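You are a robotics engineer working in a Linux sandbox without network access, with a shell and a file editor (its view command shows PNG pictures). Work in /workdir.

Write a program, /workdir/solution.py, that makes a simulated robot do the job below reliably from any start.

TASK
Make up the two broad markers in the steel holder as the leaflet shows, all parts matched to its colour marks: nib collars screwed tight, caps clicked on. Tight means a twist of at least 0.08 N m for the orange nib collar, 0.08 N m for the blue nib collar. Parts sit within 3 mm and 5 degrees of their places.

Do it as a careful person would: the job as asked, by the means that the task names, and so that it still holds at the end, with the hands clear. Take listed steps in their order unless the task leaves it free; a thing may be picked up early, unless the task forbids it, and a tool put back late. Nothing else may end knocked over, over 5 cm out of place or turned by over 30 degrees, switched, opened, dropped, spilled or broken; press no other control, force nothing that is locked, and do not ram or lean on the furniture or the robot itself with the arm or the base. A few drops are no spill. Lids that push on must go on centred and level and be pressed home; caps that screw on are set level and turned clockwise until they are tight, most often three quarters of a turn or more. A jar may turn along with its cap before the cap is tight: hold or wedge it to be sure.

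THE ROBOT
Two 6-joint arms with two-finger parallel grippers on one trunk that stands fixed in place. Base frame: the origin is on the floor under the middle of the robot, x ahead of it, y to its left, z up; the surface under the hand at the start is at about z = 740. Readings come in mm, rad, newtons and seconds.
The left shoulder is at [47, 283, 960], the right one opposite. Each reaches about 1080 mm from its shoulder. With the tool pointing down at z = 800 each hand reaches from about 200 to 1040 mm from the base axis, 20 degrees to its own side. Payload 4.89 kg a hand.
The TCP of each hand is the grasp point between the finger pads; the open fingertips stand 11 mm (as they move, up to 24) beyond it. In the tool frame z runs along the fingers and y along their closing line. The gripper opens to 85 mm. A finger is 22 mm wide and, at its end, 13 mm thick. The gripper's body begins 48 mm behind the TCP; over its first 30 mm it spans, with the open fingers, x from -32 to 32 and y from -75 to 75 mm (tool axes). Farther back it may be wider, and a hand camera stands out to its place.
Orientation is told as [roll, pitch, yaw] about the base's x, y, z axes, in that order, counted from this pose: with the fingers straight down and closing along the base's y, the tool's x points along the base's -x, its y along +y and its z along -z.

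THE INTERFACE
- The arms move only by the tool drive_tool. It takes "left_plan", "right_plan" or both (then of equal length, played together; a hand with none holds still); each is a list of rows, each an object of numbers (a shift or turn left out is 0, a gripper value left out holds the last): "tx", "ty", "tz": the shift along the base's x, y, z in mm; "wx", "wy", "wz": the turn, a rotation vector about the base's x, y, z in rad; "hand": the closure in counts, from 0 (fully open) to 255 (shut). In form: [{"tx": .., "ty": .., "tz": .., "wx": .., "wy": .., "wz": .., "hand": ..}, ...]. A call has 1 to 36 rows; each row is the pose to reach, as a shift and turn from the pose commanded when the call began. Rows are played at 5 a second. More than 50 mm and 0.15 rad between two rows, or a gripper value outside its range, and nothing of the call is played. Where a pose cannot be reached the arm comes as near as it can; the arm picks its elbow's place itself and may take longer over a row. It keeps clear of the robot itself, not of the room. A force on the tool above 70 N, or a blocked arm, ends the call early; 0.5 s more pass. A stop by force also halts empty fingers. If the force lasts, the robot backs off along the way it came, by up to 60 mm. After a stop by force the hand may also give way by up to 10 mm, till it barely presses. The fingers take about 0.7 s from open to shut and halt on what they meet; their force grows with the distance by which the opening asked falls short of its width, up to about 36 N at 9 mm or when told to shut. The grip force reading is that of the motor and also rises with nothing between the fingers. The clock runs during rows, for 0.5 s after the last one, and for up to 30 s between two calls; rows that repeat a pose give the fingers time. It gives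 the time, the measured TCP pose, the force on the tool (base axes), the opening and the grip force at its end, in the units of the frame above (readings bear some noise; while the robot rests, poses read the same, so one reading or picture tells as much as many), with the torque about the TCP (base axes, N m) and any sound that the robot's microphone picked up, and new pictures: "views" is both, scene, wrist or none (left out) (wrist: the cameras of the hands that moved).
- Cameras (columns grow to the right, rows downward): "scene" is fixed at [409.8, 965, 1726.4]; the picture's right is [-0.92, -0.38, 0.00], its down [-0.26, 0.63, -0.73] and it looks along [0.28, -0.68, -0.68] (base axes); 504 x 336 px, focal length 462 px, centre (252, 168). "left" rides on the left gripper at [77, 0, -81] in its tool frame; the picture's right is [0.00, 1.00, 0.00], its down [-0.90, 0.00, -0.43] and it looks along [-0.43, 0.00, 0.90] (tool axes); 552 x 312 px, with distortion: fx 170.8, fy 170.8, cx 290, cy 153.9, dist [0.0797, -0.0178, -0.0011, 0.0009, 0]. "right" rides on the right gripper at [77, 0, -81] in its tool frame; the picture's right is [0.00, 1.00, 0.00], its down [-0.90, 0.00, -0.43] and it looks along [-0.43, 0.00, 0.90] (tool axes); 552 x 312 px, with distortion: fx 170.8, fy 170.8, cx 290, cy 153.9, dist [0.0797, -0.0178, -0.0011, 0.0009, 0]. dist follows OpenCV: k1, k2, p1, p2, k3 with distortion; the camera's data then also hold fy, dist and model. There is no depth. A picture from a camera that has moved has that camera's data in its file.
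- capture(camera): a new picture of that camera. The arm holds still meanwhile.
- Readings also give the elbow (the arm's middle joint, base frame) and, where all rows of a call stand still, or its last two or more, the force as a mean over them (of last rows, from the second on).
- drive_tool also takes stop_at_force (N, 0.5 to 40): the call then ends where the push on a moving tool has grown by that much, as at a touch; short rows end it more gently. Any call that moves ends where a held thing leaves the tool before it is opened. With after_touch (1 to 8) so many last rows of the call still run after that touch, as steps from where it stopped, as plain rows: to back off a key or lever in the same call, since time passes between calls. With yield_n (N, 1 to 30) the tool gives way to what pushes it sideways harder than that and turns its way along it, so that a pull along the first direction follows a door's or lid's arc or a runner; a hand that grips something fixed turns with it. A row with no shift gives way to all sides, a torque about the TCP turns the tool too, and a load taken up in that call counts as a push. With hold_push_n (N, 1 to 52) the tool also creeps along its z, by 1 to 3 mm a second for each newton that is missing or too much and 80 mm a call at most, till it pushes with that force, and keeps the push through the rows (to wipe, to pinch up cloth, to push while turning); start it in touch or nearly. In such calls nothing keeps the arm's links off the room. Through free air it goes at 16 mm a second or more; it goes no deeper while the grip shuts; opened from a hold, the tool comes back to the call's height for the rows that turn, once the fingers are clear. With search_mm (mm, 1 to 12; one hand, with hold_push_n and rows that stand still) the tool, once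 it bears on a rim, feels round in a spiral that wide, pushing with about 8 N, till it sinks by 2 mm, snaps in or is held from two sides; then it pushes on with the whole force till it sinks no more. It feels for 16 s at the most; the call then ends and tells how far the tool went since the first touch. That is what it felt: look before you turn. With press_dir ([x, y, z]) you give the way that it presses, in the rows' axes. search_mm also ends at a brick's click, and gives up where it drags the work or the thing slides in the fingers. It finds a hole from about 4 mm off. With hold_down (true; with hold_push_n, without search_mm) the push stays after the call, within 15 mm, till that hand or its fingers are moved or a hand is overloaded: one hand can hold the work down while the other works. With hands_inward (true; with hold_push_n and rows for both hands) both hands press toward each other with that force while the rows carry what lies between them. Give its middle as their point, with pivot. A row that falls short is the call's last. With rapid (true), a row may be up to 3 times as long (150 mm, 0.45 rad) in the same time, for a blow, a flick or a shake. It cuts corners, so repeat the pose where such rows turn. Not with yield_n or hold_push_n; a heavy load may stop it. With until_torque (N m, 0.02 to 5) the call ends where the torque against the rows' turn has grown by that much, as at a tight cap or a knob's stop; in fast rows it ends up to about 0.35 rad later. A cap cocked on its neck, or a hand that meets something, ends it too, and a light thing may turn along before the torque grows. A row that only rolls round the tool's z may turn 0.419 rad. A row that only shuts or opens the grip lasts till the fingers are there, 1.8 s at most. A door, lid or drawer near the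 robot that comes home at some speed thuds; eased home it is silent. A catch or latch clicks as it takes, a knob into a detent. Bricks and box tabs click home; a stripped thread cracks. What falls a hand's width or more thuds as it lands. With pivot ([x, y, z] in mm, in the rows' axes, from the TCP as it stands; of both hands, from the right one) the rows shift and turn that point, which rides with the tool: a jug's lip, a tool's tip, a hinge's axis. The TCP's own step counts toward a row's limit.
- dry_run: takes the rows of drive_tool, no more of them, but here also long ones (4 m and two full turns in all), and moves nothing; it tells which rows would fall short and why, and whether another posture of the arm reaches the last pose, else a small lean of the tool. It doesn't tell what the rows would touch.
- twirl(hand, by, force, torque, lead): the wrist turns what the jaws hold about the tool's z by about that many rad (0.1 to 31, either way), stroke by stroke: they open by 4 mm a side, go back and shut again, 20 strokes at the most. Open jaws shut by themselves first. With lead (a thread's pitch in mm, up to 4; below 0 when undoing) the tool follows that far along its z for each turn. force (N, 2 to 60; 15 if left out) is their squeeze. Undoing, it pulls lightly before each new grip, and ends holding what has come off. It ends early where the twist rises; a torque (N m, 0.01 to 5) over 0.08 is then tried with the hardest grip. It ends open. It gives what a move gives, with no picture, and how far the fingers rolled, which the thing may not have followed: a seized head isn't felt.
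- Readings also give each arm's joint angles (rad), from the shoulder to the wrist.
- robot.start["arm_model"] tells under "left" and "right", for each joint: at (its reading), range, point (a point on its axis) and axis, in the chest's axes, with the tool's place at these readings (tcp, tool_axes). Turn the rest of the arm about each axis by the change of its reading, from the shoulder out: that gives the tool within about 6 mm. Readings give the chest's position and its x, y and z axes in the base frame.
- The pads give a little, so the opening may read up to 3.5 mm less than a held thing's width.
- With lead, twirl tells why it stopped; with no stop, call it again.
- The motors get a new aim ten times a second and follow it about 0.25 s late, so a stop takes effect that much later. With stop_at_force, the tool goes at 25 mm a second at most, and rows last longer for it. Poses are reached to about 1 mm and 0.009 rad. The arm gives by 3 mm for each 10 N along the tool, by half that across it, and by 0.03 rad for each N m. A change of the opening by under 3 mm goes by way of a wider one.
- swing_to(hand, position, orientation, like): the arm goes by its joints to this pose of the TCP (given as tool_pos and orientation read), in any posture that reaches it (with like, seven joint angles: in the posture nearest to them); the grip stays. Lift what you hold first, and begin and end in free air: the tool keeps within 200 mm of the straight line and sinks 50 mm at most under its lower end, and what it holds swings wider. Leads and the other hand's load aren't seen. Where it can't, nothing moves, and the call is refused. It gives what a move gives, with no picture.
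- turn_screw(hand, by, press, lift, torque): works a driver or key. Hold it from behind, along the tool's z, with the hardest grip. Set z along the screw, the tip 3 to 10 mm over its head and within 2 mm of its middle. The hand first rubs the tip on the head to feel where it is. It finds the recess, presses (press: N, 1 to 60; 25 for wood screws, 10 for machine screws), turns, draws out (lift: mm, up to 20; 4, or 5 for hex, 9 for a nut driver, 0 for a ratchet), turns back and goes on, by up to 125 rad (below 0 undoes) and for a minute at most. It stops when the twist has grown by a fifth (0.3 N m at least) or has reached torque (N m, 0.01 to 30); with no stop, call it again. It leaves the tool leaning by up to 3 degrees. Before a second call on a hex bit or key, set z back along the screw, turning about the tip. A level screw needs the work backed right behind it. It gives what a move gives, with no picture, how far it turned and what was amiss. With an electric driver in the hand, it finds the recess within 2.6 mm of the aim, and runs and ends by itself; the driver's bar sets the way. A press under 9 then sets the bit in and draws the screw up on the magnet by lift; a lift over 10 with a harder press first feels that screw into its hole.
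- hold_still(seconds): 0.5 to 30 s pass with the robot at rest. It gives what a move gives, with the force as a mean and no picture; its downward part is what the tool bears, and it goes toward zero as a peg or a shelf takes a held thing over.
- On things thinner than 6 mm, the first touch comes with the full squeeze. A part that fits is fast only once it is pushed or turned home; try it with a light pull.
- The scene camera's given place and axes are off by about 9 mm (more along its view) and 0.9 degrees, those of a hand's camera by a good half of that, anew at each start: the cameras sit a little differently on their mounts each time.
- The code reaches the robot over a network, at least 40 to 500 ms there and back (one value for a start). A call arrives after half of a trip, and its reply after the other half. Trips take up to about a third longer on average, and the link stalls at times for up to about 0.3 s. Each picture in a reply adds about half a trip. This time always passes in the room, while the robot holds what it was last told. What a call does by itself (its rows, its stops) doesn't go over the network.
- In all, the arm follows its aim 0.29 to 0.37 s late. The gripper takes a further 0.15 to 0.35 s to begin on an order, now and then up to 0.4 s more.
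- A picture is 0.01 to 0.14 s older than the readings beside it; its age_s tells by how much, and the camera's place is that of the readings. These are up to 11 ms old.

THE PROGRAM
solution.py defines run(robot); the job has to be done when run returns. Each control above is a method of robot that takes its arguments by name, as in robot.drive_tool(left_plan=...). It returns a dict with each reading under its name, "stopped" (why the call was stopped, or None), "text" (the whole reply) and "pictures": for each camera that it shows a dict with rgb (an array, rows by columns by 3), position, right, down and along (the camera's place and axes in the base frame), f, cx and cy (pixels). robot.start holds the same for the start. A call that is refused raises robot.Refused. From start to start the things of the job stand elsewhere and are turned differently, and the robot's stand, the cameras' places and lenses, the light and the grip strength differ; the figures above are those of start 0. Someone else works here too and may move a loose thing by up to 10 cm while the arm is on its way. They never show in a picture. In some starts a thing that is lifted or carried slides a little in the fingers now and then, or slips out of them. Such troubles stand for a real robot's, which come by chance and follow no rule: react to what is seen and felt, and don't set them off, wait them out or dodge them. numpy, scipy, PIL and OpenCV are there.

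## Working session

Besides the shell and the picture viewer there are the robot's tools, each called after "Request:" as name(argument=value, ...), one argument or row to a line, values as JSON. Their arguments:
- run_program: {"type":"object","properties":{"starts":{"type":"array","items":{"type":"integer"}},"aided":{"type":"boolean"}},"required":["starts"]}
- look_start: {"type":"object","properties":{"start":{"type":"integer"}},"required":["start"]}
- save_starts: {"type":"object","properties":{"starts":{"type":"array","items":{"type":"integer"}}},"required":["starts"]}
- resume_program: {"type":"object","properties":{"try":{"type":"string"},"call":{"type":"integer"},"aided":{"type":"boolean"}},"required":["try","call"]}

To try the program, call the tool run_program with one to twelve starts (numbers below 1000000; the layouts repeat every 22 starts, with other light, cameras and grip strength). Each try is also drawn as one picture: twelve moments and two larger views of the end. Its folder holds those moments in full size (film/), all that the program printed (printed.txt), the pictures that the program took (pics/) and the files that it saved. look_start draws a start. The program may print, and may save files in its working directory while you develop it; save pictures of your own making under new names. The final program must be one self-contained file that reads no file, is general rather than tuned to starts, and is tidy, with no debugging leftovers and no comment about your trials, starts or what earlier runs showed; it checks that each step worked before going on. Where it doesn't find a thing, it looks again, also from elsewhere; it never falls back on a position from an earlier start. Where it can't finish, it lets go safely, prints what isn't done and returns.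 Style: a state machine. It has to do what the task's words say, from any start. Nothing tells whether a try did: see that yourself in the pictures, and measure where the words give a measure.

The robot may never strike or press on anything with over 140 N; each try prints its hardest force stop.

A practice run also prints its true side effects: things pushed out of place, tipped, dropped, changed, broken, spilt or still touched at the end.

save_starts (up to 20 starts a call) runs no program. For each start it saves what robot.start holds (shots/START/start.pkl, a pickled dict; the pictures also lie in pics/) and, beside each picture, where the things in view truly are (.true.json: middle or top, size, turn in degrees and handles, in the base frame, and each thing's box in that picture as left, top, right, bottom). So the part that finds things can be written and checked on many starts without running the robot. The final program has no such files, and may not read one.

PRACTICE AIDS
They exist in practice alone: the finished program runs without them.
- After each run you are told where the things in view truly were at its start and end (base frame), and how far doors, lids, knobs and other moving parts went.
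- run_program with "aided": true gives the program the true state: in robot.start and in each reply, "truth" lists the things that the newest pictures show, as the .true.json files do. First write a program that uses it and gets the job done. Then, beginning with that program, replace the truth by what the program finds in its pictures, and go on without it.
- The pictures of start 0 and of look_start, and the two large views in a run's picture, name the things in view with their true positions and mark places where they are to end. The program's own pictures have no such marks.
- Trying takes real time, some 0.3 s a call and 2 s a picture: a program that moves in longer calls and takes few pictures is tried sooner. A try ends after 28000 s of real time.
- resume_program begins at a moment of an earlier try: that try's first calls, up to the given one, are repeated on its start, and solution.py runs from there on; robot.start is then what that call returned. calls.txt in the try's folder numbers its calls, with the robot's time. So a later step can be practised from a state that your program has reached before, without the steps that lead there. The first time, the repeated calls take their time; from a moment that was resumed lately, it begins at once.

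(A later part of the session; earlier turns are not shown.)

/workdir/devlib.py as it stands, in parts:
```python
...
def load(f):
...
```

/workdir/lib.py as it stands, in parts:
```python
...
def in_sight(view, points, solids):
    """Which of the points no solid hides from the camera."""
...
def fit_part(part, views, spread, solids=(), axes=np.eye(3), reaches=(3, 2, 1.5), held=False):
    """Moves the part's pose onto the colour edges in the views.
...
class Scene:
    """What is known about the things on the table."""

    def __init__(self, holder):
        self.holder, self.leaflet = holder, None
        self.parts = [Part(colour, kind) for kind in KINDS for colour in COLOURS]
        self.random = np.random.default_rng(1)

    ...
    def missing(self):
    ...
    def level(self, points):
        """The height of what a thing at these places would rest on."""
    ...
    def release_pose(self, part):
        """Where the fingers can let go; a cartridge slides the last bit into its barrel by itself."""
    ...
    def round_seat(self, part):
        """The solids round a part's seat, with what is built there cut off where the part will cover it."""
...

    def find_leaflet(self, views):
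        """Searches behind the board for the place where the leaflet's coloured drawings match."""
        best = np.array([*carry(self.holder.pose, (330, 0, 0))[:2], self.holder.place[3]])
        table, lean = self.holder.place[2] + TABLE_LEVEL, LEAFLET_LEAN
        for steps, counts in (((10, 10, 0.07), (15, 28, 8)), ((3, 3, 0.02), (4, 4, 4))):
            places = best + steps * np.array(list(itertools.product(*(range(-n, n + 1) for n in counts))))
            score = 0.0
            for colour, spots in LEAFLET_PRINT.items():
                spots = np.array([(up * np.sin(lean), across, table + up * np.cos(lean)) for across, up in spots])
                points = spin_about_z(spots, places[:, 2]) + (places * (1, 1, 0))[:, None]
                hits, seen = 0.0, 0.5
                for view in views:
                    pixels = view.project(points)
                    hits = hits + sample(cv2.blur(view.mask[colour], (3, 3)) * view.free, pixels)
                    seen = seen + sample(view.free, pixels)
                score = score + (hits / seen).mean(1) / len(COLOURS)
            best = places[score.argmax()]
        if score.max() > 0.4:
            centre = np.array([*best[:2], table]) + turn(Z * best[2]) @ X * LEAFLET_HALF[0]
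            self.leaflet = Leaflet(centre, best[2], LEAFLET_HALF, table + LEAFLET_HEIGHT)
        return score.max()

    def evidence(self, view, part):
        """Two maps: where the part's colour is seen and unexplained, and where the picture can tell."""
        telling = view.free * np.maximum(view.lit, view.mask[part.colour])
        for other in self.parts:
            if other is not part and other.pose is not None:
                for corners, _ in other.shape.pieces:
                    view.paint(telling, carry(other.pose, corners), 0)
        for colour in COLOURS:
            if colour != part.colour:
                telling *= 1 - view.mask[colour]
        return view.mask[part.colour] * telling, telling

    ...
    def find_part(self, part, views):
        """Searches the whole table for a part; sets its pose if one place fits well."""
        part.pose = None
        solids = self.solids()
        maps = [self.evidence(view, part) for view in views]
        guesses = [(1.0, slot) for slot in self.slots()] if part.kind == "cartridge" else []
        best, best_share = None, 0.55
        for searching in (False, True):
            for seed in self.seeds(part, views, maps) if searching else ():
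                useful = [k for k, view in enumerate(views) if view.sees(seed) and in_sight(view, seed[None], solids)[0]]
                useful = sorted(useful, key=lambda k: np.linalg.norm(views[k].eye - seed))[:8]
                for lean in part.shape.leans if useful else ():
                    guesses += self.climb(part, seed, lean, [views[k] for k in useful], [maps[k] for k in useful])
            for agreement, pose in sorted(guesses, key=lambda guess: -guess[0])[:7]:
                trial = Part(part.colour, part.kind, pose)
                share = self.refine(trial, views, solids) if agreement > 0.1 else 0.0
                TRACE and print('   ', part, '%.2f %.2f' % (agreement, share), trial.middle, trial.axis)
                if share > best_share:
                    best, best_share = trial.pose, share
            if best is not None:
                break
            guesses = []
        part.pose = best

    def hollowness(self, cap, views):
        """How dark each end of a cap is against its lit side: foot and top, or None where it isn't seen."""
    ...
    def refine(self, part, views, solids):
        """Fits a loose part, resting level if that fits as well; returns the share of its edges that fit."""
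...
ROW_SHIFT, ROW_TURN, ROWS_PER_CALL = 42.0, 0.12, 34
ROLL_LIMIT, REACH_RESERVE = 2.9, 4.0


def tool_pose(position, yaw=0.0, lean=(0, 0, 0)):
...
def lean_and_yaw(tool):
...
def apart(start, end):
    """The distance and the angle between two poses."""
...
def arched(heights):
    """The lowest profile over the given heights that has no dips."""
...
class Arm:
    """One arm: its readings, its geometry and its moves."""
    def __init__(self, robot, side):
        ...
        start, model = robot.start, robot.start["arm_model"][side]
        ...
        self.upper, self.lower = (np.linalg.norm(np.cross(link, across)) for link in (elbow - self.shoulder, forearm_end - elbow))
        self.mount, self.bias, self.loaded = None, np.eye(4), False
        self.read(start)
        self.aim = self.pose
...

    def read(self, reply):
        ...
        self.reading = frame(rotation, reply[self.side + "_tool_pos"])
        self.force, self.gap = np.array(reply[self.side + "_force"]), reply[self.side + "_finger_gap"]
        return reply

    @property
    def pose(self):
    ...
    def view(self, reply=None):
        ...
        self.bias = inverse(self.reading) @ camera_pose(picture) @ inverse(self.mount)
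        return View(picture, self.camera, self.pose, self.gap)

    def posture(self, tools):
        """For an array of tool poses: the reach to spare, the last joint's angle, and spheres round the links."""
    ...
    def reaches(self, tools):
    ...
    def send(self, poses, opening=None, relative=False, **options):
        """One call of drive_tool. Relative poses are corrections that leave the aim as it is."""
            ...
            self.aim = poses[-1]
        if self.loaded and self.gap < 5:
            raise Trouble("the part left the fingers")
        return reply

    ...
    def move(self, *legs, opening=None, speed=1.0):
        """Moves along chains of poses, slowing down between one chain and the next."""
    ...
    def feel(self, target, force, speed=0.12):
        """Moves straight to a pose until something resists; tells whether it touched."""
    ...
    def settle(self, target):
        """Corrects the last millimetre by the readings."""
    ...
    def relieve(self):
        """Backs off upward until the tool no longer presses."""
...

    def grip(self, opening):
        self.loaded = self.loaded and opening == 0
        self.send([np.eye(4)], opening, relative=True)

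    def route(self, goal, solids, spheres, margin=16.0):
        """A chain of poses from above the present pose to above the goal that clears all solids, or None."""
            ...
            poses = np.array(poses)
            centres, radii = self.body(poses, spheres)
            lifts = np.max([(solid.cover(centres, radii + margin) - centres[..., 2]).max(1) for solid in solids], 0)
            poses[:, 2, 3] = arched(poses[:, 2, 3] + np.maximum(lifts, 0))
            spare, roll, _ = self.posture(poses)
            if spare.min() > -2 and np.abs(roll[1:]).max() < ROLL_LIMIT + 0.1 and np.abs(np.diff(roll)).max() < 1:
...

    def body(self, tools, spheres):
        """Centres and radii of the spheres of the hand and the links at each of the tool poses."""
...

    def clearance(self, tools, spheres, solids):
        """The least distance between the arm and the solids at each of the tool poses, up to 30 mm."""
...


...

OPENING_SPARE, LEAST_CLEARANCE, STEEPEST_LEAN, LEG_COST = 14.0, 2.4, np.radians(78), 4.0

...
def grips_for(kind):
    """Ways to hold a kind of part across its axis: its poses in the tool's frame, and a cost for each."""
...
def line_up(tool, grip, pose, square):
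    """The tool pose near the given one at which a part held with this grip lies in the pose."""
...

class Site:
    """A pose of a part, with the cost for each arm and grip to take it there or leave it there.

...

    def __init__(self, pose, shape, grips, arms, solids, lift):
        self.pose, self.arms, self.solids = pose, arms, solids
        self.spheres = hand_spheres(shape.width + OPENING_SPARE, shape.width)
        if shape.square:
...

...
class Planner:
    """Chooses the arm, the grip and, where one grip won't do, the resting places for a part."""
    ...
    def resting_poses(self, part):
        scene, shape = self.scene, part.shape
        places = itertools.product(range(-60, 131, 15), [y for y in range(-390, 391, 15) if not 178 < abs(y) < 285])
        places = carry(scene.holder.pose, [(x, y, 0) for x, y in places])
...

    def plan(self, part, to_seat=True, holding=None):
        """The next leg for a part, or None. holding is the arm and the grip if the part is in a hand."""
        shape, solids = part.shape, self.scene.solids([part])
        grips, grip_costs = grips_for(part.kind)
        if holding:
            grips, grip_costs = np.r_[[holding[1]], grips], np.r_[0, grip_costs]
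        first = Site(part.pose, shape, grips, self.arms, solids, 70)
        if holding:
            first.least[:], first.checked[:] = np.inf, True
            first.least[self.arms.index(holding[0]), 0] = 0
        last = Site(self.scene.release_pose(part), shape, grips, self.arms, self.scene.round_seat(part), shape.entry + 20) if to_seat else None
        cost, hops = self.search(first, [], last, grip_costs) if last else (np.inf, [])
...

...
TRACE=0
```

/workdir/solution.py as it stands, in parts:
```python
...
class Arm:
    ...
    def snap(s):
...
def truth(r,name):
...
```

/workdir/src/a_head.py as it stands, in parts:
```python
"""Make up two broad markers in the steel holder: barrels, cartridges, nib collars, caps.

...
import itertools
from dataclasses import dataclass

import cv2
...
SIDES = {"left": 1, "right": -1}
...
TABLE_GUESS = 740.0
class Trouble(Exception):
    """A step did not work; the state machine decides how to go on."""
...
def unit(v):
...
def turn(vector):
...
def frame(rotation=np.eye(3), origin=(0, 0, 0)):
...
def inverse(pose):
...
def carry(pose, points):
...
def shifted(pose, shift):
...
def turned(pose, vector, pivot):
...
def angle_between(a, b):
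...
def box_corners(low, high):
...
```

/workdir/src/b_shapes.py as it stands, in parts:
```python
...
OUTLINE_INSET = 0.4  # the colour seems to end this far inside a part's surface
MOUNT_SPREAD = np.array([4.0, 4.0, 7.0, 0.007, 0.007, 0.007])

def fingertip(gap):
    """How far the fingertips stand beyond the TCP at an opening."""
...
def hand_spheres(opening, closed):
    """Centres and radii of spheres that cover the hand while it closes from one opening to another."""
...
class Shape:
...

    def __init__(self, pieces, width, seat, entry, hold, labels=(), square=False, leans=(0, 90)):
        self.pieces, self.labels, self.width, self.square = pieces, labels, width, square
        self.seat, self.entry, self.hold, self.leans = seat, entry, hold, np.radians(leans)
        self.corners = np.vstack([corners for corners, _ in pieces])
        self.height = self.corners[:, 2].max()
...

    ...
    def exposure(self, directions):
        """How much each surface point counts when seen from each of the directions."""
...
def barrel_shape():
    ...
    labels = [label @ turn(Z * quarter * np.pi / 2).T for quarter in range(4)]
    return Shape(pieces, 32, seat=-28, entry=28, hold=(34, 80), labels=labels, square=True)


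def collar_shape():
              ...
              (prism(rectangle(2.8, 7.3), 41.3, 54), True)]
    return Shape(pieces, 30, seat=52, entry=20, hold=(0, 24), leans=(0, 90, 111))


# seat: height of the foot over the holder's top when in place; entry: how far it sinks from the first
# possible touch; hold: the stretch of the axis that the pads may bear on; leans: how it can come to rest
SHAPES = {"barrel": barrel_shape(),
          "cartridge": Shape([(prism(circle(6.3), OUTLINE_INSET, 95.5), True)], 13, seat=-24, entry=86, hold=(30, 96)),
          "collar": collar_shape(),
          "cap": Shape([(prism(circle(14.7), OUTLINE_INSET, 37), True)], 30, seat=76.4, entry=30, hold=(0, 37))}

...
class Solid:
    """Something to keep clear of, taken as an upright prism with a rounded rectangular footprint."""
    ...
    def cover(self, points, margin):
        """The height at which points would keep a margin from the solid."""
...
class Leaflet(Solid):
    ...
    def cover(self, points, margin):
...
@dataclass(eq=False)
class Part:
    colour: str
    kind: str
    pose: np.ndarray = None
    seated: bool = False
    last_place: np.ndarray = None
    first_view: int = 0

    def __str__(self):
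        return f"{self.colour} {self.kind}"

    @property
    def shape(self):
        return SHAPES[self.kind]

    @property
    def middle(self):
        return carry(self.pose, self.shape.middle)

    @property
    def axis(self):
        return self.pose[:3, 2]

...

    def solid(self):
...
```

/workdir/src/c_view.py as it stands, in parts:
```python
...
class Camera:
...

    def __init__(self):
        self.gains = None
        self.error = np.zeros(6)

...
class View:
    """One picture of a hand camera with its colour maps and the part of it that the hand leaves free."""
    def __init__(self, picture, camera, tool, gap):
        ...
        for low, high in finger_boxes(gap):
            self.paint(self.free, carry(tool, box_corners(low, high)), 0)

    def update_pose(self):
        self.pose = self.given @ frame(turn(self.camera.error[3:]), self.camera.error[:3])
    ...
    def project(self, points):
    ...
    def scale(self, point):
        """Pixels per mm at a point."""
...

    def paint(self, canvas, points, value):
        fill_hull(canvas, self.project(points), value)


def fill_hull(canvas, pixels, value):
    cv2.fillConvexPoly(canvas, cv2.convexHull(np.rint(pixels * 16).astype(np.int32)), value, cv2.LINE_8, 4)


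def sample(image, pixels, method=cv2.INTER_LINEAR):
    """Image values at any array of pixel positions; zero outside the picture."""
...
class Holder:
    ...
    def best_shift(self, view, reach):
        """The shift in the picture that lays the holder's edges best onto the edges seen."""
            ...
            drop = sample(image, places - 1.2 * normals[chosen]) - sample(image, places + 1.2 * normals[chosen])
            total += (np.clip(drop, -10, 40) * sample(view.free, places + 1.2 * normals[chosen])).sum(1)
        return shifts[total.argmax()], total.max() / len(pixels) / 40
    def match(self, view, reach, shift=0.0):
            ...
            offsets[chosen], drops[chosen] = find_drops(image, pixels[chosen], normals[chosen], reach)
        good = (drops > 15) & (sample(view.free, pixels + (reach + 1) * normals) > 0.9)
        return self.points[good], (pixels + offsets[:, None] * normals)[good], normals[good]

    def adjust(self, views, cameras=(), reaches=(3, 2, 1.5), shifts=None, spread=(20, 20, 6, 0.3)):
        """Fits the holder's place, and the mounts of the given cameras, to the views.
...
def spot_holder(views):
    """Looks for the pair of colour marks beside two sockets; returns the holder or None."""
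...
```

```bash
cd /workdir; cp -r src src_bak_ctx3; python3 - <<'EOF'
import re
def sub(f,a,b,n=1):
    s=open(f).read(); assert s.count(a)>=1,(f,a); open(f,'w').write(s.replace(a,b) if n==0 else s.replace(a,b,n))
# head
sub('src/a_head.py','from dataclasses import dataclass\n','from dataclasses import dataclass, field\n')
# shapes
sub('src/b_shapes.py','''    def __init__(self, pieces, width, seat, entry, hold, labels=(), square=False, leans=(0, 90)):
        self.pieces, self.labels, self.width, self.square = pieces, labels, width, square
        self.seat, self.entry, self.hold, self.leans = seat, entry, hold, np.radians(leans)
''','''    def __init__(self, pieces, width, seat, entry, play, hold, labels=(), square=False, leans=(0, 90)):
        self.pieces, self.labels, self.width, self.square = pieces, labels, width, square
        self.seat, self.entry, self.play, self.hold, self.leans = seat, entry, play, hold, np.radians(leans)
        self.opening = width + OPENING_SPARE
''')
sub('src/b_shapes.py','seat=-28, entry=28, hold','seat=-28, entry=28, play=4, hold')
sub('src/b_shapes.py','seat=52, entry=20, hold','seat=52, entry=20, play=7.5, hold')
sub('src/b_shapes.py','seat=-24, entry=86, hold','seat=-24, entry=86, play=20, hold')
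sub('src/b_shapes.py','seat=76.4, entry=30, hold','seat=76.4, entry=30, play=3.5, hold')
sub('src/b_shapes.py','''# possible touch; hold: the stretch of the axis that the pads may bear on; leans: how it can come to rest
''','''# possible touch; play: how far over its seat it may stand once it has gone in; hold: the stretch of
# the axis that the pads may bear on; leans: how it can come to rest
''')
sub('src/b_shapes.py','MOUNT_SPREAD = ','OPENING_SPARE = 14.0\nMOUNT_SPREAD = ')
sub('src/b_shapes.py','''class Part:
    colour: str
    kind: str
    pose: np.ndarray = None
    seated: bool = False
    last_place: np.ndarray = None
    first_view: int = 0

    def __str__(self):
        return f"{self.colour} {self.kind}"
''','''class Part:
    colour: str
    kind: str
    pose: np.ndarray = None
    views: list = field(default_factory=list)  # the pictures since it last moved
    last_place: np.ndarray = None
    seated: bool = False
    done: bool = False
    ends_known: bool = False
    searches: int = 0
    failures: int = 0

    def __str__(self):
        return f"{self.colour} {self.kind}"

    def lose(self):
        """Forgets where the part is, so that it is looked for afresh."""
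        self.last_place = self.last_place if self.pose is None else self.middle
        self.pose, self.views, self.searches = None, [], 0
        self.seated = self.done = self.ends_known = False
''')
# view
sub('src/c_view.py','''            self.paint(self.free, carry(tool, box_corners(low, high)), 0)
''','''            self.paint(self.free, carry(tool, box_corners(low, high)), 0)
        self.bare = self.free.copy()  # free of known parts as well
''')
sub('src/c_view.py','''    def paint(self, canvas, points, value):
        fill_hull(canvas, self.project(points), value)
''','''    def paint(self, canvas, points, value):
        fill_hull(canvas, self.project(points), value)

    def paint_out(self, canvas, part):
        for corners, _ in part.shape.pieces:
            self.paint(canvas, carry(part.pose, corners), 0)
''')
sub('src/c_view.py','sample(view.free, places + 1.2 * normals[chosen])','sample(view.bare, places + 1.2 * normals[chosen])')
sub('src/c_view.py','''        good = (drops > 15) & (sample(view.free, pixels + (reach + 1) * normals) > 0.9)
''','''        good = (drops > 15) & (sample(view.bare, pixels + [[[-2]], [[reach + 1]]] * normals) > 0.9).all(0)
''')
# fit
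s=open('src/d_fit.py').read()
s+='''

def best_fit(part, poses, views, spread, **options):
    """Fits the part from each of several poses; returns the best share of fitting edges and its pose."""
    fits = []
    for pose in poses:
        trial = Part(part.colour, part.kind, pose)
        share, count = fit_part(trial, views, spread, **options)
        fits.append((share * count / (count + 8), trial.pose))
    return max(fits, key=lambda fit: fit[0])
'''
open('src/d_fit.py','w').write(s)
# scene
sub('src/e_scene.py','''    def __init__(self, holder):
        self.holder, self.leaflet = holder, None
''','''    def __init__(self):
        self.holder = self.leaflet = None
''')
sub('src/e_scene.py','''                for corners, _ in other.shape.pieces:
                    view.paint(telling, carry(other.pose, corners), 0)
''','''                view.paint_out(telling, other)
''')
sub('src/e_scene.py','''                TRACE and print('   ', part, '%.2f %.2f' % (agreement, share), trial.middle, trial.axis)
''','')
sub('src/e_scene.py','''    def find_leaflet(self, views):''','''    def take_in(self, view):
        """Keeps a new picture, and forgets each loose part that is no longer where it was."""
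        for part in self.parts:
            if part.pose is not None and not part.seated and self.presence(part, view) < 0.4:
                print(f"the {part} is no longer where it was")
                part.lose()
            part.views = part.views[-19:] + [view]
            if part.pose is not None:
                view.paint_out(view.bare, part)

    def presence(self, part, view):
        """The share of the part's coloured surface that shows its colour; 1 where the view can't tell."""
        shape, points = part.shape, carry(part.pose, part.shape.points)
        facing = shape.exposure(unit(view.eye - part.middle)[None] @ part.pose[:3, :3])[0] * shape.coloured
        pixels = view.project(points)
        hits = sample(view.mask[part.colour], pixels)
        seen = facing * sample(view.free, pixels) * np.maximum(sample(view.lit, pixels), hits)
        seen *= in_sight(view, points, self.solids([part]))
        return seen @ hits / seen.sum() if seen.sum() > 0.5 * facing.sum() and view.scale(part.middle) > 0.4 else 1.0

    def track_holder(self, view):
        """Follows small shifts of the holder, with what stands in it; tells whether it is still there."""
        holder, place, before = self.holder, self.holder.place, self.holder.pose
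        visible = sample(view.bare, view.project(carry(before, holder.points))).mean()
        if visible < 0.25:
            return True
        for reach, spread in ((0, (1, 1, 0.1, 0.01)), (12, (10, 10, 0.1, 0.1))):
            if holder.adjust([view], shifts=[holder.best_shift(view, reach)[0]], spread=spread)[0] > 0.45 * visible:
                for part in self.parts:
                    if part.seated:
                        part.pose = holder.pose @ inverse(before) @ part.pose
                return True
            holder.place = place
        return False

    def fit_in_seat(self, part, views):
        """Looks for the part on the axis of its seat; sets its pose and tells whether it is there."""
        seat, options = self.seat(part), {"solids": self.round_seat(part)}
        spread = (0.7, 0.7, 2, 0.005, 0.005, 0.02 if part.shape.square else 0.4)
        share, pose = best_fit(part, [shifted(seat, Z * lift) for lift in np.arange(0, part.shape.entry + 4, 4)], views, spread, **options)
        if part.kind == "collar":
            share, pose = best_fit(part, [pose @ frame(turn(Z * k * np.pi / 4)) for k in range(4)], views, spread, **options)
        part.pose = pose
        return share > 0.35

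    def over_seat(self, part):
        return part.pose[2, 3] - self.seat(part)[2, 3]

    def find_leaflet(self, views):''')
# arm
sub('src/f_arm.py','''        self.mount, self.bias, self.loaded = None, np.eye(4), False
''','''        self.mount, self.bias = None, np.eye(4)
        self.held, self.grip, self.snapped = None, None, False
''')
sub('src/f_arm.py','''reply[self.side + "_finger_gap"]
        return reply
''','''reply[self.side + "_finger_gap"]
        self.snapped |= any(line.startswith("heard") and "snap" in line for line in reply["text"].splitlines())
        return reply
''')
sub('src/f_arm.py','''        return View(picture, self.camera, self.pose, self.gap)
''','''        view = View(picture, self.camera, self.pose, self.gap)
        if self.held:
            self.held.pose = view.tool @ self.grip
            view.paint_out(view.free, self.held)
        return view

    @property
    def parked(self):
        return apart(self.aim, self.home)[0] < 30

    def spheres(self, opening=None):
        """Spheres in the tool's frame that cover the hand and what it holds."""
        gaps = (self.gap, opening or self.gap)
        points = carry(self.grip, np.r_[self.held.shape.corners, self.held.shape.points[::3]]) if self.held else np.zeros((0, 3))
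        return np.r_[hand_spheres(max(gaps), min(gaps)), np.c_[points, np.full(len(points), 5.0)]]
''')
sub('src/f_arm.py','if self.loaded and self.gap < 5:\n            raise Trouble("the part left the fingers")','if self.held and self.gap < 5:\n            raise Trouble(f"the {self.held} left the fingers")')
sub('src/f_arm.py','''    def grip(self, opening):
        self.loaded = self.loaded and opening == 0
        self.send([np.eye(4)], opening, relative=True)
''','''    def push(self, force, **options):
        """Presses straight down with a force, then backs off till it barely touches."""
        self.send([np.eye(4)] * 5, relative=True, hold_push_n=force, press_dir=[0, 0, -1], **options)
        self.relieve()

    def set_fingers(self, opening):
        self.held = None
        self.send([np.eye(4)], opening, relative=True)
''')
sub('src/f_arm.py','''            centres, radii = self.body(poses, spheres)
            lifts = np.max([(solid.cover(centres, radii + margin) - centres[..., 2]).max(1) for solid in solids], 0)
            poses[:, 2, 3] = arched(poses[:, 2, 3] + np.maximum(lifts, 0))
''','''            poses[:, 2, 3] = arched(poses[:, 2, 3] + self.lifts(poses, spheres, solids, margin))
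''')
sub('src/f_arm.py','''    def clearance(self, tools''','''    def lifts(self, tools, spheres, solids, margin):
        """How far each of the tool poses must be raised to pass over the solids."""
        centres, radii = self.body(tools, spheres)
        return np.max([(solid.cover(centres, radii + margin) - centres[..., 2]).max(1) for solid in solids], 0, initial=0)

    def clearance(self, tools''')
# plan
sub('src/g_plan.py','OPENING_SPARE, LEAST_CLEARANCE, STEEPEST_LEAN, LEG_COST = 14.0, 2.4,','LEAST_CLEARANCE, STEEPEST_LEAN, LEG_COST = 2.4,')
sub('src/g_plan.py','hand_spheres(shape.width + OPENING_SPARE, shape.width)','hand_spheres(shape.opening, shape.width)')
sub('src/g_plan.py','''class Site:''','''def between_pads(grip, shape):
    """The nearest grip that flat pads allow: the part's axis lies in the plane midway between them."""
    rotation = turn(Y * np.arctan2(grip[0, 2], grip[2, 2]))
    return frame(rotation, carry(grip, shape.middle) * (1, 0, 1) - rotation @ shape.middle)


class Site:''')
sub('src/g_plan.py','range(-390, 391, 15)','range(-330, 331, 15)')
sub('src/g_plan.py','''    def plan(self, part, to_seat=True, holding=None):
        """The next leg for a part, or None. holding is the arm and the grip if the part is in a hand."""
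        shape, solids = part.shape, self.scene.solids([part])
        grips, grip_costs = grips_for(part.kind)
        if holding:
            grips, grip_costs = np.r_[[holding[1]], grips], np.r_[0, grip_costs]
        first = Site(part.pose, shape, grips, self.arms, solids, 70)
        if holding:
            first.least[:], first.checked[:] = np.inf, True
            first.least[self.arms.index(holding[0]), 0] = 0
''','''    def plan(self, part, to_seat=True):
        """The next leg for a part that rests somewhere or is in a hand, or None."""
        shape, solids = part.shape, self.scene.solids([part])
        grips, grip_costs = grips_for(part.kind)
        holding = next((arm for arm in self.arms if arm.held is part), None)
        if holding:
            grips, grip_costs = np.r_[[between_pads(holding.grip, shape)], grips], np.r_[0, grip_costs]
        first = Site(part.pose, shape, grips, self.arms, solids, 70)
        if holding:
            first.least[:], first.checked[:] = np.inf, True
            first.least[self.arms.index(holding), 0] = 0
''')
EOF
cat > src/h_crew.py <<'EOF'


# ---------------------------------------------------------------- moving about and looking

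BLANKET = Solid(np.zeros(3), 0.0, (3000, 3000), TABLE_GUESS + 110)  # covers whatever may stand unseen on the table
VIEW_LEANS = [0 * X] + [size * turn(Z * k * np.pi / 4) @ X for size in (0.35, 0.7) for k in range(8)]
VIEW_TURNS = np.array([tool_pose((0, 0, 0), k * np.pi / 8, lean) for k in range(16) for lean in VIEW_LEANS])


class Crew:
    """Both arms at the table. One moves at a time, and each picture keeps the scene up to date."""

    def __init__(self, robot, scene):
        self.scene, self.arms = scene, [Arm(robot, side) for side in SIDES]
        for arm in self.arms:
            scene.take_in(arm.view(robot.start))

    def obstacles(self, arm):
        if self.scene.holder is None:
            return [BLANKET]
        return self.scene.solids([arm.held]) + [BLANKET] * bool(self.scene.missing())

    def travel(self, arm, goal, opening=None):
        """Parks the other arm, then takes this one up, across and down to a pose."""
        for other in self.arms:
            if other is not arm:
                self.park(other)
        self.fly(arm, goal, opening)

    def park(self, arm):
        if not arm.parked:
            self.fly(arm, arm.home)

    def fly(self, arm, goal, opening=None):
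        chain = arm.route(goal, self.obstacles(arm), arm.spheres(opening))
        if chain is None:
            raise Trouble(f"the {arm.side} arm finds no free way")
        if apart(arm.aim, chain[0])[0] > 2:
            arm.move(chain[:1], speed=0.25)
        arm.move(chain[1:], [goal], opening=opening)

    def hover(self, arm, pose, opening):
        """Takes the hand to the lowest place over a pose where it is clear of everything."""
        lift = arm.lifts(pose[None], hand_spheres(opening, opening), self.obstacles(arm), 10.0)[0]
        self.travel(arm, shifted(pose, Z * lift), opening)

    def look(self, arm):
        view = arm.view()
        self.scene.take_in(view)
        return view

    def look_at(self, point, bearing, elevation, distance, arms=None):
        """Takes a picture of a point from the given direction, or from as near to that as an arm gets."""
        wanted = point + distance * turn(Z * bearing) @ turn(-Y * elevation) @ X
        options = []
        for arm, retreat in itertools.product(arms or self.arms, range(0, 241, 30)):
            eye = wanted + retreat * unit(arm.shoulder + (300, 0, 150) - wanted)
            cameras, tools = VIEW_TURNS @ arm.mount, VIEW_TURNS.copy()
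            tools[:, :3, 3] = eye - cameras[:, :3, 3]
            sight = unit(point - eye) @ cameras[:, :3, :3]
            spare, roll, _ = arm.posture(tools)
            costs = (sight[:, 0] / 0.4) ** 2 + ((sight[:, 1] + 0.1) / 0.25) ** 2 + 4 * (1 + tools[:, 2, 2]) + 0.1 * roll ** 2
            costs += retreat / 20 + arm.parked + np.abs(eye[1] - arm.shoulder[1]) / 200
            usable = np.flatnonzero((spare > 10) & (np.abs(roll) < ROLL_LIMIT - 0.1) & (sight[:, 2] > 0.7))
            options += [(costs[k], arm, tools[k]) for k in usable[np.argsort(costs[usable])[:12]]]
        for _, arm, tool in sorted(options, key=lambda option: option[0]):
            spheres, solids = arm.spheres(), self.obstacles(arm)
            if arm.clearance(tool[None], spheres, solids)[0] > 18 and arm.route(tool, solids, spheres):
                self.travel(arm, tool)
                return self.look(arm)
        raise Trouble("no arm can look there")
EOF
cat > src/i_job.py <<'EOF'


# ---------------------------------------------------------------- the job

SWEEP = [(720, 230), (880, 200), (880, -200), (720, -230), (700, 0), (760, 460), (760, -460), (1000, 0)]
CALIBRATION_VIEWS = [(1.5, 0.8), (0, 0.7), (0, 1.3), (-1.4, 1.15), (-2.5, 1.15)]  # bearing and elevation
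SEARCH_ORDER = ("cartridge", "barrel", "cap", "collar")
THREAD_PITCH, TIGHT_TORQUE, CLICK_FORCES = 3.0, 0.18, (16, 22, 28)
SEATED_WITHIN = 1.8
TROUBLE_BUDGET, FAILURE_BUDGET = 30, 8


class Job:
    """The state machine. Each state is a method that does one step, checks it and returns the next state."""

    def __init__(self, robot):
        self.robot, self.scene = robot, Scene()
        self.crew = Crew(robot, self.scene)
        self.planner = Planner(self.scene, self.crew.arms)
        self.part = self.leg = self.arm = None
        self.grip_seen = None
        self.calibrated = self.fastened = False
        self.troubles = 0

    def run(self):
        state = self.survey
        while state:
            try:
                state = state()
            except (Trouble, self.robot.Refused) as trouble:
                print(f"{state.__name__}: {trouble}")
                self.troubles += 1
                state = self.after_trouble(state)
        undone = [str(part) for part in self.scene.parts if not part.done]
        print("not done: " + ", ".join(undone) if undone else "both markers are made up")

    def after_trouble(self, state):
        if state == self.finish:
            return None
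        if state == self.give_up:
            return self.finish
        return self.recover if self.troubles <= TROUBLE_BUDGET else self.give_up

    # ------------------------------------------------------------ finding things

    def survey(self):
        """Looks over the table until the holder is found."""
        views = []
        for x, y in SWEEP:
            views.append(self.crew.look_at(np.array([x, y, TABLE_GUESS]), np.pi, 1.25, 360))
            holder = spot_holder(views) if len(views) >= 4 else None
            if holder:
                self.scene.holder = holder
                return self.calibrate
        print("the holder is nowhere to be seen")
        return self.give_up

    def calibrate(self):
        """Views the holder from all round with each camera, to fix its place and the cameras' mounts."""
        holder, first = self.scene.holder, len(self.scene.parts[0].views)
        for arm in sorted(self.crew.arms, key=lambda arm: arm.parked):
            for bearing, elevation in CALIBRATION_VIEWS:
                self.crew.look_at(holder.place[:3], np.pi + bearing * arm.sign, elevation, 225, [arm])
        views = self.scene.parts[0].views
        shares = calibrate(holder, views)[-2 * len(CALIBRATION_VIEWS):]
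        if np.median(shares.reshape(2, -1), 1).min() < 0.45:
            self.scene.holder = None
            raise Trouble("the holder does not fit the pictures")
        for side in (0, 1, -1):
            if side:
                views = views + [self.crew.look_at(carry(holder.pose, (380, 150 * side, 60)), np.pi, 0.5, 520)]
            if self.scene.find_leaflet(views):
                break
        return self.locate

    def locate(self):
        """Finds the parts whose places are unknown, from new viewpoints as long as one is missing."""
        for part in sorted(self.scene.missing(), key=lambda part: SEARCH_ORDER.index(part.kind)):
            if len(part.views) >= 2:
                self.scene.find_part(part, part.views)
        if not self.scene.missing():
            return self.choose
        part = self.scene.missing()[0]
        spots = [((x, y, TABLE_GUESS), np.pi, 1.3, 290) for x, y in SWEEP]
        if part.last_place is not None:
            spots = [((*part.last_place[:2], TABLE_GUESS), np.pi + bearing, 1.2, 290) for bearing in (0, 1.6, -1.6)] + spots
        if part.searches >= len(spots):
            print(f"the {part} is nowhere to be seen")
            return self.give_up
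        part.searches += 1
        self.crew.look_at(*spots[part.searches - 1])
        return self.locate

    def examine(self):
        """Tells a cap's open end from its closed one: the open end looks dark."""
        cap = self.part
        for end, outward in enumerate((-cap.axis, cap.axis)):
            if outward[2] > -0.5 and self.scene.hollowness(cap, cap.views)[end] is None:
                upward = outward[2] > 0.7
                self.crew.look_at(cap.middle, np.pi if upward else np.arctan2(outward[1], outward[0]), 1.3 if upward else 0.75, 215)
                if self.scene.missing():
                    return self.locate
        foot, top = (0.46 if brightness is None else brightness for brightness in self.scene.hollowness(cap, cap.views))
        if top < foot:
            cap.pose = cap.pose @ frame(turn(X * np.pi), Z * cap.shape.height)
        cap.ends_known = True
        return self.choose

    # ------------------------------------------------------------ moving a part

    def choose(self):
        """Picks the next part in the leaflet's order and plans how to take it."""
        if self.scene.missing():
            return self.locate
        waiting = [part for part in self.scene.parts if not part.done]
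        if not waiting:
            return self.finish
        due = [part for part in waiting if part.kind == waiting[0].kind]
        for part in sorted(due, key=lambda part: (not part.seated, part.failures)):
            self.part = part
            if part.failures > FAILURE_BUDGET:
                return self.give_up
            if part.seated:
                return self.inspect
            if part.kind == "cap" and not part.ends_known:
                return self.examine
            if self.adopt(self.planner.plan(part)):
                return self.approach
        return self.make_room

    def adopt(self, leg):
        if leg:
            self.leg, self.arm = leg, leg.arm
        return leg is not None

    def make_room(self):
        """Moves the nearest loose part out of the way of one that can't be taken."""
        blocked = self.part
        blocked.failures += 1
        others = [part for part in self.scene.parts if not part.seated and part is not blocked]
        for part in sorted(others, key=lambda part: np.linalg.norm(part.middle - blocked.middle))[:2]:
            if self.adopt(self.planner.plan(part, to_seat=False)):
                self.part = part
                return self.approach
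        blocked.lose()
        raise Trouble(f"there is no way to take the {blocked}")

    def approach(self):
        """Brings the open hand over the part and aims the grip by two close pictures."""
        arm, part, leg, scene = self.arm, self.part, self.leg, self.scene
        planned, views = part.pose, []
        for distance in (70, 0):
            self.crew.hover(arm, shifted(leg.take, -distance * leg.take[:3, 2]), part.shape.opening)
            views.append(self.crew.look(arm))
            if scene.missing():
                return self.locate
            if scene.refine(part, views, scene.solids([part])) < 0.45:
                part.lose()
                raise Trouble(f"the {part} does not fit the close picture")
            leg.take = line_up(leg.take, leg.grip, part.pose, part.shape.square)
        for other in scene.parts:
            if other is not part and not other.seated and np.linalg.norm(other.middle - part.middle) < 130:
                scene.refine(other, other.views, scene.solids([other]))
        spheres = hand_spheres(part.shape.opening, part.shape.width)
        if apart(planned, part.pose)[0] > 10 or arm.clearance(leg.take[None], spheres, scene.solids([part]))[0] < 1.2:
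            raise Trouble(f"the planned grip no longer suits the {part}")
        return self.grasp

    def grasp(self):
        """Lowers the fingers round the part, shuts them and sees how it lies between them."""
        arm, part, take = self.arm, self.part, self.leg.take
        arm.settle(shifted(take, Z * (arm.aim[2, 3] - take[2, 3])))
        if arm.feel(take, 5):
            part.lose()
            raise Trouble(f"the hand touched something on the way down to the {part}")
        arm.settle(take)
        arm.set_fingers(0)
        if abs(arm.gap - part.shape.width) > 3.5:
            gap = arm.gap
            arm.set_fingers(part.shape.opening)
            part.lose()
            raise Trouble(f"the fingers shut to {gap:.0f} mm instead of on the {part}")
        arm.held, arm.grip, arm.snapped = part, self.centred(inverse(arm.pose) @ part.pose), False
        view = arm.view()
        level_axes = np.c_[np.cross(view.tool[:3, 1], Z), view.tool[:3, 1], Z]
        fit_part(part, [view], (2, 0, 0.1, 0, 0, 0), axes=level_axes, held=True)
        arm.grip = self.centred(inverse(view.tool) @ part.pose)
        self.grip_seen = self.see_grip(view, [arm.grip])
        return self.transfer

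    def centred(self, grip):
        shape = self.part.shape
        return line_up(np.eye(4), grip, between_pads(grip, shape), shape.square) @ grip

    def see_grip(self, view, guesses):
        """The pose of the held part in the tool's frame as one picture shows it, and how well that fits."""
        share, pose = best_fit(self.part, view.tool @ guesses, [view], (3, 0, 3, 0, 0.1, 0), axes=view.tool[:3, :3], held=True)
        return share, inverse(view.tool) @ pose

    def has_slid(self, view):
        """Compares the part in the fingers with the last picture of it, and takes over any change."""
        arm, middle = self.arm, self.part.shape.middle
        old_share, old = self.grip_seen
        share, new = self.see_grip(view, [old])
        if share < old_share - 0.12:
            slides = itertools.product((-8, -4, 0, 4, 8), (-4, 0, 4, 8, 12, 16), (-0.3, -0.15, 0, 0.15, 0.3))
            share, new = self.see_grip(view, [shifted(turned(old, Y * pitch, 12 * Z), (x, 0, z)) for x, z, pitch in slides])
        if np.linalg.norm(carry(new, middle) - carry(old, middle)) < 1.0 and apart(old, new)[1] < 0.026:
            return False
        arm.grip, self.grip_seen = new @ inverse(old) @ arm.grip, (share, new)
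        return True

    def destination(self):
        """The tool's pose for letting go, and how far above it the part may first touch."""
        part, rest = self.part, self.leg.rest
        if rest is None:
            goal = self.scene.release_pose(part)
            entry = part.shape.entry + self.scene.seat(part)[2, 3] - goal[2, 3]
        else:
            goal, entry = rest, max(self.scene.level(rest[:3, 3]) - rest[2, 3], 0)
        return line_up(self.leg.leave, self.arm.grip, goal, part.shape.square), entry

    def transfer(self):
        """Carries the part over its destination and checks the grip and the holder there."""
        arm, part, scene = self.arm, self.part, self.scene
        target, entry = self.destination()
        self.crew.travel(arm, shifted(target, Z * (entry + 22)))
        view = self.crew.look(arm)
        if self.has_slid(view):
            print(f"the {part} has slid in the fingers")
            part.pose = view.tool @ arm.grip
            if not self.adopt(self.planner.plan(part) or self.planner.plan(part, to_seat=False)):
                raise Trouble(f"the {part} can't be put down as it is held")
            return self.transfer
        if self.leg.rest is None:
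            if not scene.track_holder(view):
                raise Trouble("the holder is no longer where it was")
            barrel = scene.part(part.colour, "barrel")
            if barrel.seated:
                fit_part(barrel, [view], (0.7, 0.7, 0, 0, 0, 0.02), scene.solids([barrel, part, scene.part(part.colour, "cartridge")]))
        return self.lower

    def lower(self):
        """Lowers the part by feel; where it lands on a rim, feels round for the opening."""
        arm, part = self.arm, self.part
        target, entry = self.destination()
        floor = self.scene.seat(part) if self.leg.rest is None else self.leg.rest
        play = part.shape.play if self.leg.rest is None else 5.0
        arm.settle(shifted(target, Z * (entry + 4)))
        for attempt in range(3):
            if attempt:
                arm.push(10, search_mm=4)
            depth = target[2, 3] - 4 * (self.leg.rest is not None or part.kind != "cartridge") - arm.aim[2, 3]
            if depth < 0:
                arm.feel(shifted(arm.aim, Z * depth), 4)
            arm.relieve()
            part.pose = arm.pose @ arm.grip
            if part.pose[2, 3] - floor[2, 3] < play:
                return self.click if self.leg.rest is None and part.kind == "cap" else self.release
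            if not entry:
                break
        raise Trouble(f"the {part} stopped {part.pose[2, 3] - floor[2, 3]:.0f} mm too high")

    def click(self):
        """Pushes the cap home, harder and harder, until it is heard to snap."""
        for force in CLICK_FORCES:
            if not self.arm.snapped:
                self.arm.push(force)
        return self.release

    def release(self):
        arm, part = self.arm, self.part
        arm.set_fingers(part.shape.opening)
        part.views, part.seated = [], self.leg.rest is None
        self.fastened = part.kind in ("barrel", "cartridge") or part.kind == "cap" and arm.snapped
        return self.inspect if part.seated else self.choose

    # ------------------------------------------------------------ making fast

    def inspect(self):
        """Measures how the part stands in its seat and decides whether it needs more work."""
        part, scene = self.part, self.scene
        middle = carry(scene.seat(part), Z * (part.shape.height - 25))
        outward = np.sign(middle[1] - scene.holder.place[1])
        views = [self.crew.look_at(middle, np.pi - bearing * outward, 0.75, 185) for bearing in (0, 0.9)]
        scene.track_holder(views[0])
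        if not scene.fit_in_seat(part, views):
            part.lose()
            raise Trouble(f"the {part} is not in its seat")
        part.done = self.fastened and scene.over_seat(part) < SEATED_WITHIN
        if part.done:
            return self.choose
        part.failures += 1
        if part.failures > FAILURE_BUDGET:
            return self.give_up
        return self.screw if part.kind == "collar" else self.press

    def over_part(self, height, opening):
        """Brings a hand, pointing straight down, over the seated part; returns the pose at a height over its foot."""
        pose = tool_pose((*self.scene.seat(self.part)[:2, 3], self.part.pose[2, 3] + height))
        able = [arm for arm in self.crew.arms if arm.reaches(shifted(pose, Z * 70))]
        if not able:
            raise Trouble(f"no arm reaches the {self.part} from above")
        self.arm = min(able, key=lambda arm: arm.parked)
        self.crew.hover(self.arm, pose, opening)
        self.arm.settle(self.arm.aim)
        return pose

    def screw(self):
        """Turns the collar clockwise until the twist shows that it is tight."""
        part = self.part
        pose = self.over_part(30, part.shape.opening)
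        if self.arm.feel(pose, 5):
            raise Trouble(f"the hand touched something on the way down to the {part}")
        self.arm.settle(pose)
        turns = max(self.scene.over_seat(part), 0) / THREAD_PITCH + 0.75
        self.fastened = self.arm.twirl(2 * np.pi * min(turns, 4))
        self.arm.set_fingers(part.shape.opening)
        return self.inspect

    def press(self):
        """Presses the part home with the shut fingertips."""
        part = self.part
        pose = self.over_part(part.shape.height + fingertip(0), 1.0)
        self.arm.snapped = False
        self.arm.feel(shifted(pose, -4 * Z), 4)
        self.arm.push(CLICK_FORCES[-1] if part.kind == "cap" else 8)
        self.fastened = True
        return self.inspect

    # ------------------------------------------------------------ trouble and ending

    def recover(self):
        """Takes stock after a step that failed."""
        if self.scene.holder is None:
            return self.survey
        arm, part = self.arm, self.part
        if arm is None:
            return self.locate
        part.failures += 1
        if arm.held and arm.gap < 5:
            part.pose = arm.pose @ arm.grip
            arm.set_fingers(part.shape.opening)
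            over_seat = self.leg.rest is None and np.linalg.norm((part.pose - self.scene.seat(part))[:2, 3]) < 10
            if over_seat:
                return self.release
            part.lose()
        arm.relieve()
        if not arm.held:
            return self.choose
        if part.failures > FAILURE_BUDGET:
            return self.give_up
        if part.failures % 2 == 0:
            self.adopt(self.planner.plan(part, to_seat=False))
        return self.transfer

    def give_up(self):
        """Puts down what a hand still holds."""
        arm = self.arm
        if arm and arm.held:
            if arm.gap > 5 and self.adopt(self.planner.plan(arm.held, to_seat=False)):
                self.crew.travel(arm, shifted(self.leg.leave, Z * 45))
            if arm.gap > 5:
                arm.feel(shifted(arm.aim, -Z * (arm.aim[2, 3] - TABLE_GUESS)), 4)
            arm.set_fingers(arm.held.shape.opening)
        return self.finish

    def finish(self):
        for arm in sorted(self.crew.arms, key=lambda arm: arm is not self.arm):
            self.crew.park(arm)
        return None


def run(robot):
    Job(robot).run()
EOF
python3 - <<'EOF'
def sub(f,a,b,n=1):
    s=open(f).read(); assert s.count(a)>=1,(f,a); open(f,'w').write(s.replace(a,b,n))
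sub('/workdir/src/f_arm.py','''    def set_fingers(self, opening):''','''    def twirl(self, angle):
        """Turns what is between the fingers clockwise; tells whether it became tight."""
        reply = self.read(self.robot.twirl(hand=self.side, by=float(angle), force=20, torque=TIGHT_TORQUE, lead=THREAD_PITCH))
        self.aim = self.pose
        return "rose to the torque" in reply["text"]

    def set_fingers(self, opening):''')
sub('/workdir/src/f_arm.py','ROLL_LIMIT, REACH_RESERVE = 2.9, 4.0\n','ROLL_LIMIT, REACH_RESERVE = 2.9, 4.0\nTHREAD_PITCH, TIGHT_TORQUE = 3.0, 0.18\n')
sub('/workdir/src/i_job.py','THREAD_PITCH, TIGHT_TORQUE, CLICK_FORCES = 3.0, 0.18, (16, 22, 28)','CLICK_FORCES = (16, 22, 28)')
sub('/workdir/src/i_job.py','holder, first = self.scene.holder, len(self.scene.parts[0].views)','holder = self.scene.holder')
sub('/workdir/src/e_scene.py','        return score.max()\n','        return self.leaflet is not None\n')
sub('/workdir/src/f_arm.py','gaps = (self.gap, opening or self.gap)','gaps = (self.gap, self.gap if opening is None else opening)')
EOF
rm src/y_dev.py
cat > dev_hook.py <<'EOF'


# ================================================================ development wrapper
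import pickle, time, traceback, builtins
np.set_printoptions(precision=1, suppress=True, linewidth=200)
_NAMES = {'barrel': 'marker barrel', 'cartridge': 'ink cartridge', 'collar': 'nib collar', 'cap': 'broad marker cap'}
_LOG = []
def log(*a):
    _LOG.append(' '.join(map(str, a)))
def print(*a):
    log('>>>', *a); builtins.print(*a)
class _Spy:
    def __init__(s, robot):
        s.robot, s.Refused, s.start, s.rec, s.truth, s.clock, s.n, s.pics = robot, robot.Refused, robot.start, [], {}, 0, 0, 0
        s.note(robot.start)
    def note(s, r):
        s.clock = r.get('clock', s.clock)
        for t in r.get('truth') or []:
            s.truth[t['name']] = dict(t, call=s.n)
        c = dict(r)
        s.pics += len(r.get('pictures') or {})
        c['pictures'] = {k: dict(p, rgb=cv2.imencode('.png', p['rgb'])[1]) for k, p in (r.get('pictures') or {}).items()}
        s.rec.append(c)
    def __getattr__(s, name):
        def call(**kw):
            try:
                r = getattr(s.robot, name)(**kw)
            except s.Refused as e:
                s.rec.append(str(e)); log('   REFUSED', e); raise
            s.n += 1
            s.note(r)
            side = kw.get('hand') or ('left' if 'left_plan' in kw else 'right')
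            extra = [l for l in r['text'].split('\n') if not any(k in l for k in ('_tool_pos', '_orientation', '_force', '_moment', '_gap', '_joint', '_elbow', 'chest', 'clock', 'joints allow', 'mean force', 'picture', '.png', 'camera'))]
            opts = {k: v for k, v in kw.items() if 'plan' not in k and k not in ('press_dir', 'hand')}
            log('    #%d' % s.n, name[:5], side[0], len(kw.get(side + '_plan', [])), opts or '', np.array(r[side + '_tool_pos']), 'f', np.array(r[side + '_force']), 'gap', r[side + '_finger_gap'], ' | '.join(extra)[:260], ('pic %d' % s.pics) if r.get('pictures') else '')
            return r
        return call
def _desc(leg):
    f = lambda T: 'lean %.0f az %.0f yaw %.0f z %.0f' % (np.degrees(np.linalg.norm(lean_and_yaw(T)[0])), np.degrees(np.arctan2(T[1, 2], T[0, 2])) if T[2, 2] > -.999 else 0, np.degrees(lean_and_yaw(T)[1]), T[2, 3])
    return '%s cost %.1f take[%s] leave[%s] %s' % (leg.arm.side, leg.cost, f(leg.take), f(leg.leave), 'SEAT' if leg.rest is None else 'rest %s ax %s' % (leg.rest[:3, 3].round(), leg.rest[:3, 2].round(1)))
def _watch(cls, name, fmt):
    old = getattr(cls, name) if cls else globals()[name]
    def new(*a, **k):
        r = old(*a, **k)
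        t = fmt(r, *a, **k)
        if t: log('      .' + name, t)
        return r
    setattr(cls, name, new) if cls else globals().__setitem__(name, new)
_watch(None, 'calibrate', lambda r, h, v: '%s place %s' % ((r * 100).round().astype(int), h.place * (1, 1, 1, 57.3)))
_watch(Scene, 'presence', lambda r, s, p, v: r < 0.7 and '%s %.2f' % (p, r))
_watch(Scene, 'track_holder', lambda r, s, v: '%s %s' % (r, s.holder.place * (1, 1, 1, 57.3)))
_watch(Scene, 'hollowness', lambda r, s, p, v: str([x and round(float(x), 2) for x in r]))
_watch(Scene, 'fit_in_seat', lambda r, s, p, v: '%s over %.1f at %s' % (r, s.over_seat(p), p.pose[:3, 3]))
_watch(None, 'best_fit', lambda r, p, poses, *a, **k: '%s n=%d share %.2f' % (p, len(poses), r[0]))
_watch(Job, 'see_grip', lambda r, j, v, g: 'middle %s pitch %.1f' % (carry(r[1], j.part.shape.middle), np.degrees(np.arctan2(r[1][0, 2], -r[1][2, 2]))))
_watch(Job, 'adopt', lambda r, j, leg: _desc(leg) if leg else 'none')
_watch(Scene, 'refine', lambda r, s, p, *a: p in s.parts and '%s %.2f %s' % (p, r, p.middle))
_watch(Scene, 'find_part', lambda r, s, p, v: '%s views %d %s' % (p, len(v), None if p.pose is None else (p.middle, p.axis)))
def _wrap(name):
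    old = getattr(Job, name)
    def state(job):
        spy = job.robot
        log('[%.0fs cpu %.0f]' % (spy.clock, time.process_time()), name.upper(), job.part or '')
        try:
            return old(job)
        finally:
            for p in job.scene.parts if name in ('locate',) else [job.part] if job.part and name != 'choose' else []:
                t = spy.truth.get(p.colour + ' ' + _NAMES[p.kind])
                if t and p.pose is not None:
                    log('      =', p, 'belief-truth', p.middle - t['centre'], 'tilt %.0f/%s' % (np.degrees(angle_between(p.axis, Z)), t['tilt']), 'age', spy.n - t['call'])
            if job.arm and name != 'choose': log('      = aim-pose', job.arm.aim[:3, 3] - job.arm.pose[:3, 3])
    state.__name__ = name
    setattr(Job, name, state)
for _n in 'survey calibrate locate examine choose make_room approach grasp transfer lower click release inspect screw press recover give_up finish'.split():
    if hasattr(Job, _n): _wrap(_n)
def run(robot):
    spy = _Spy(robot)
    try:
        Job(spy).run()
    except Exception:
        print(traceback.format_exc()[-900:])
    finally:
        builtins.print('clock %.0f calls %d pics %d cpu %.0f' % (spy.clock, spy.n, spy.pics, time.process_time()))
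        open('log.txt', 'w').write('\n'.join(_LOG) + '\n')
        if not getattr(robot, 'replay', False): pickle.dump(spy.rec, open('rec.pkl', 'wb'))
EOF
cat > build.sh <<'EOF'
#!/bin/bash
# ./build.sh        -> lib.py, and solution.py with the development wrapper
# ./build.sh final  -> solution.py without it
cd /workdir; cat src/[a-y]_*.py > lib.py
if [ "$1" = final ]; then cp lib.py solution.py; else cat lib.py dev_hook.py > solution.py; fi
python3 -c "import solution"
EOF
cat > replay.py <<'EOF'
import sys,pickle,cv2,os,glob
def unpack(r):
    if isinstance(r,str): return r
    return dict(r,pictures={k:dict(p,rgb=cv2.imdecode(p['rgb'],1)) for k,p in r['pictures'].items()})
class Replay:
    replay=True
    class Refused(Exception): pass
    def __init__(s,run,stop=None):
        s.rec=pickle.load(open(glob.glob(f'/workdir/runs/{run}*/rec.pkl')[0],'rb'));s.start=unpack(s.rec[0]);s.k=0;s.stop=stop
    def next(s,**kw):
        s.k+=1
        if s.k>=len(s.rec) or s.k==s.stop: raise KeyboardInterrupt
        r=unpack(s.rec[s.k])
        if isinstance(r,str): raise s.Refused(r)
        return r
    drive_tool=twirl=capture=hold_still=next
def job_at(run,stop,mod=None):
    import lib
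    mod=mod or lib
    j=mod.Job(Replay(run,stop))
    try: j.run()
    except KeyboardInterrupt: pass
    return j
if __name__=='__main__':
    import solution
    os.chdir('/workdir/tmp')
    try: solution.run(Replay(sys.argv[1]))
    except KeyboardInterrupt: pass
EOF
./build.sh; python3 -m pyflakes lib.py 2>&1 | head
```

```text
python3.13: No module named pyflakes
```

Request:
run_program(
  starts=[5],
  aided=true,
)

```text
start 5: the program ran to its end; ended at 841 s after 371 calls; force stops 0; side effects: none; picture: runs/013_start5/film.png
truly, at the start (base frame, mm): orange marker barrel middle [673.0, 272.0, 793.0], turned -39.0 degrees; orange ink cartridge middle [841.0, 93.0, 798.0], turned -90.0 degrees; blue marker barrel middle [749.0, 386.0, 785.0], turned 56.0 degrees; blue ink cartridge middle [841.0, 157.0, 798.0], turned -90.0 degrees; orange nib collar middle [608.0, 63.0, 767.0], turned -34.0 degrees; orange broad marker cap middle [756.0, -78.0, 766.0], turned -34.0 degrees; blue nib collar middle [647.0, 4.0, 775.0], turned -61.0 degrees; blue broad marker cap middle [637.0, 153.0, 766.0], turned 107.0 degrees; steel marker holder middle [726.0, 125.0, 766.0], turned -90.0 degrees; marker project board middle [766.0, 125.0, 757.0], turned -90.0 degrees
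truly, at the end (base frame, mm): orange marker barrel middle [726.0, 165.0, 801.0], turned 0.0 degrees; blue marker barrel middle [726.0, 85.0, 801.0], turned 0.0 degrees; blue ink cartridge middle [693.0, -191.0, 747.0], turned 90.0 degrees; orange nib collar middle [608.0, 63.0, 767.0], turned -34.0 degrees; orange broad marker cap middle [725.0, 162.0, 854.0], turned 0.0 degrees; blue nib collar middle [830.0, 290.0, 775.0], turned -61.0 degrees; blue broad marker cap middle [637.0, 153.0, 766.0], turned 107.0 degrees
the orange cartridge has slid in the fingers
the blue cartridge has slid in the fingers
lower: the blue cartridge stopped 85 mm too high
the blue cartridge has slid in the fingers
lower: the blue cartridge stopped 83 mm too high
the blue cartridge has slid in the fingers
lower: the blue cartridge stopped 83 mm too high
the blue cartridge has slid in the fingers
the blue cartridge has slid in the fingers
inspect: the blue cartridge is not in its seat
the blue cartridge has slid in the fingers
the orange cap has slid in the fingers
inspect: the orange cap is not in its seat
the orange cap is nowhere to be seen
not done: blue cartridge, orange collar, blue collar, orange cap, blue cap
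clock 841 calls 371 pics 79 cpu 110
```

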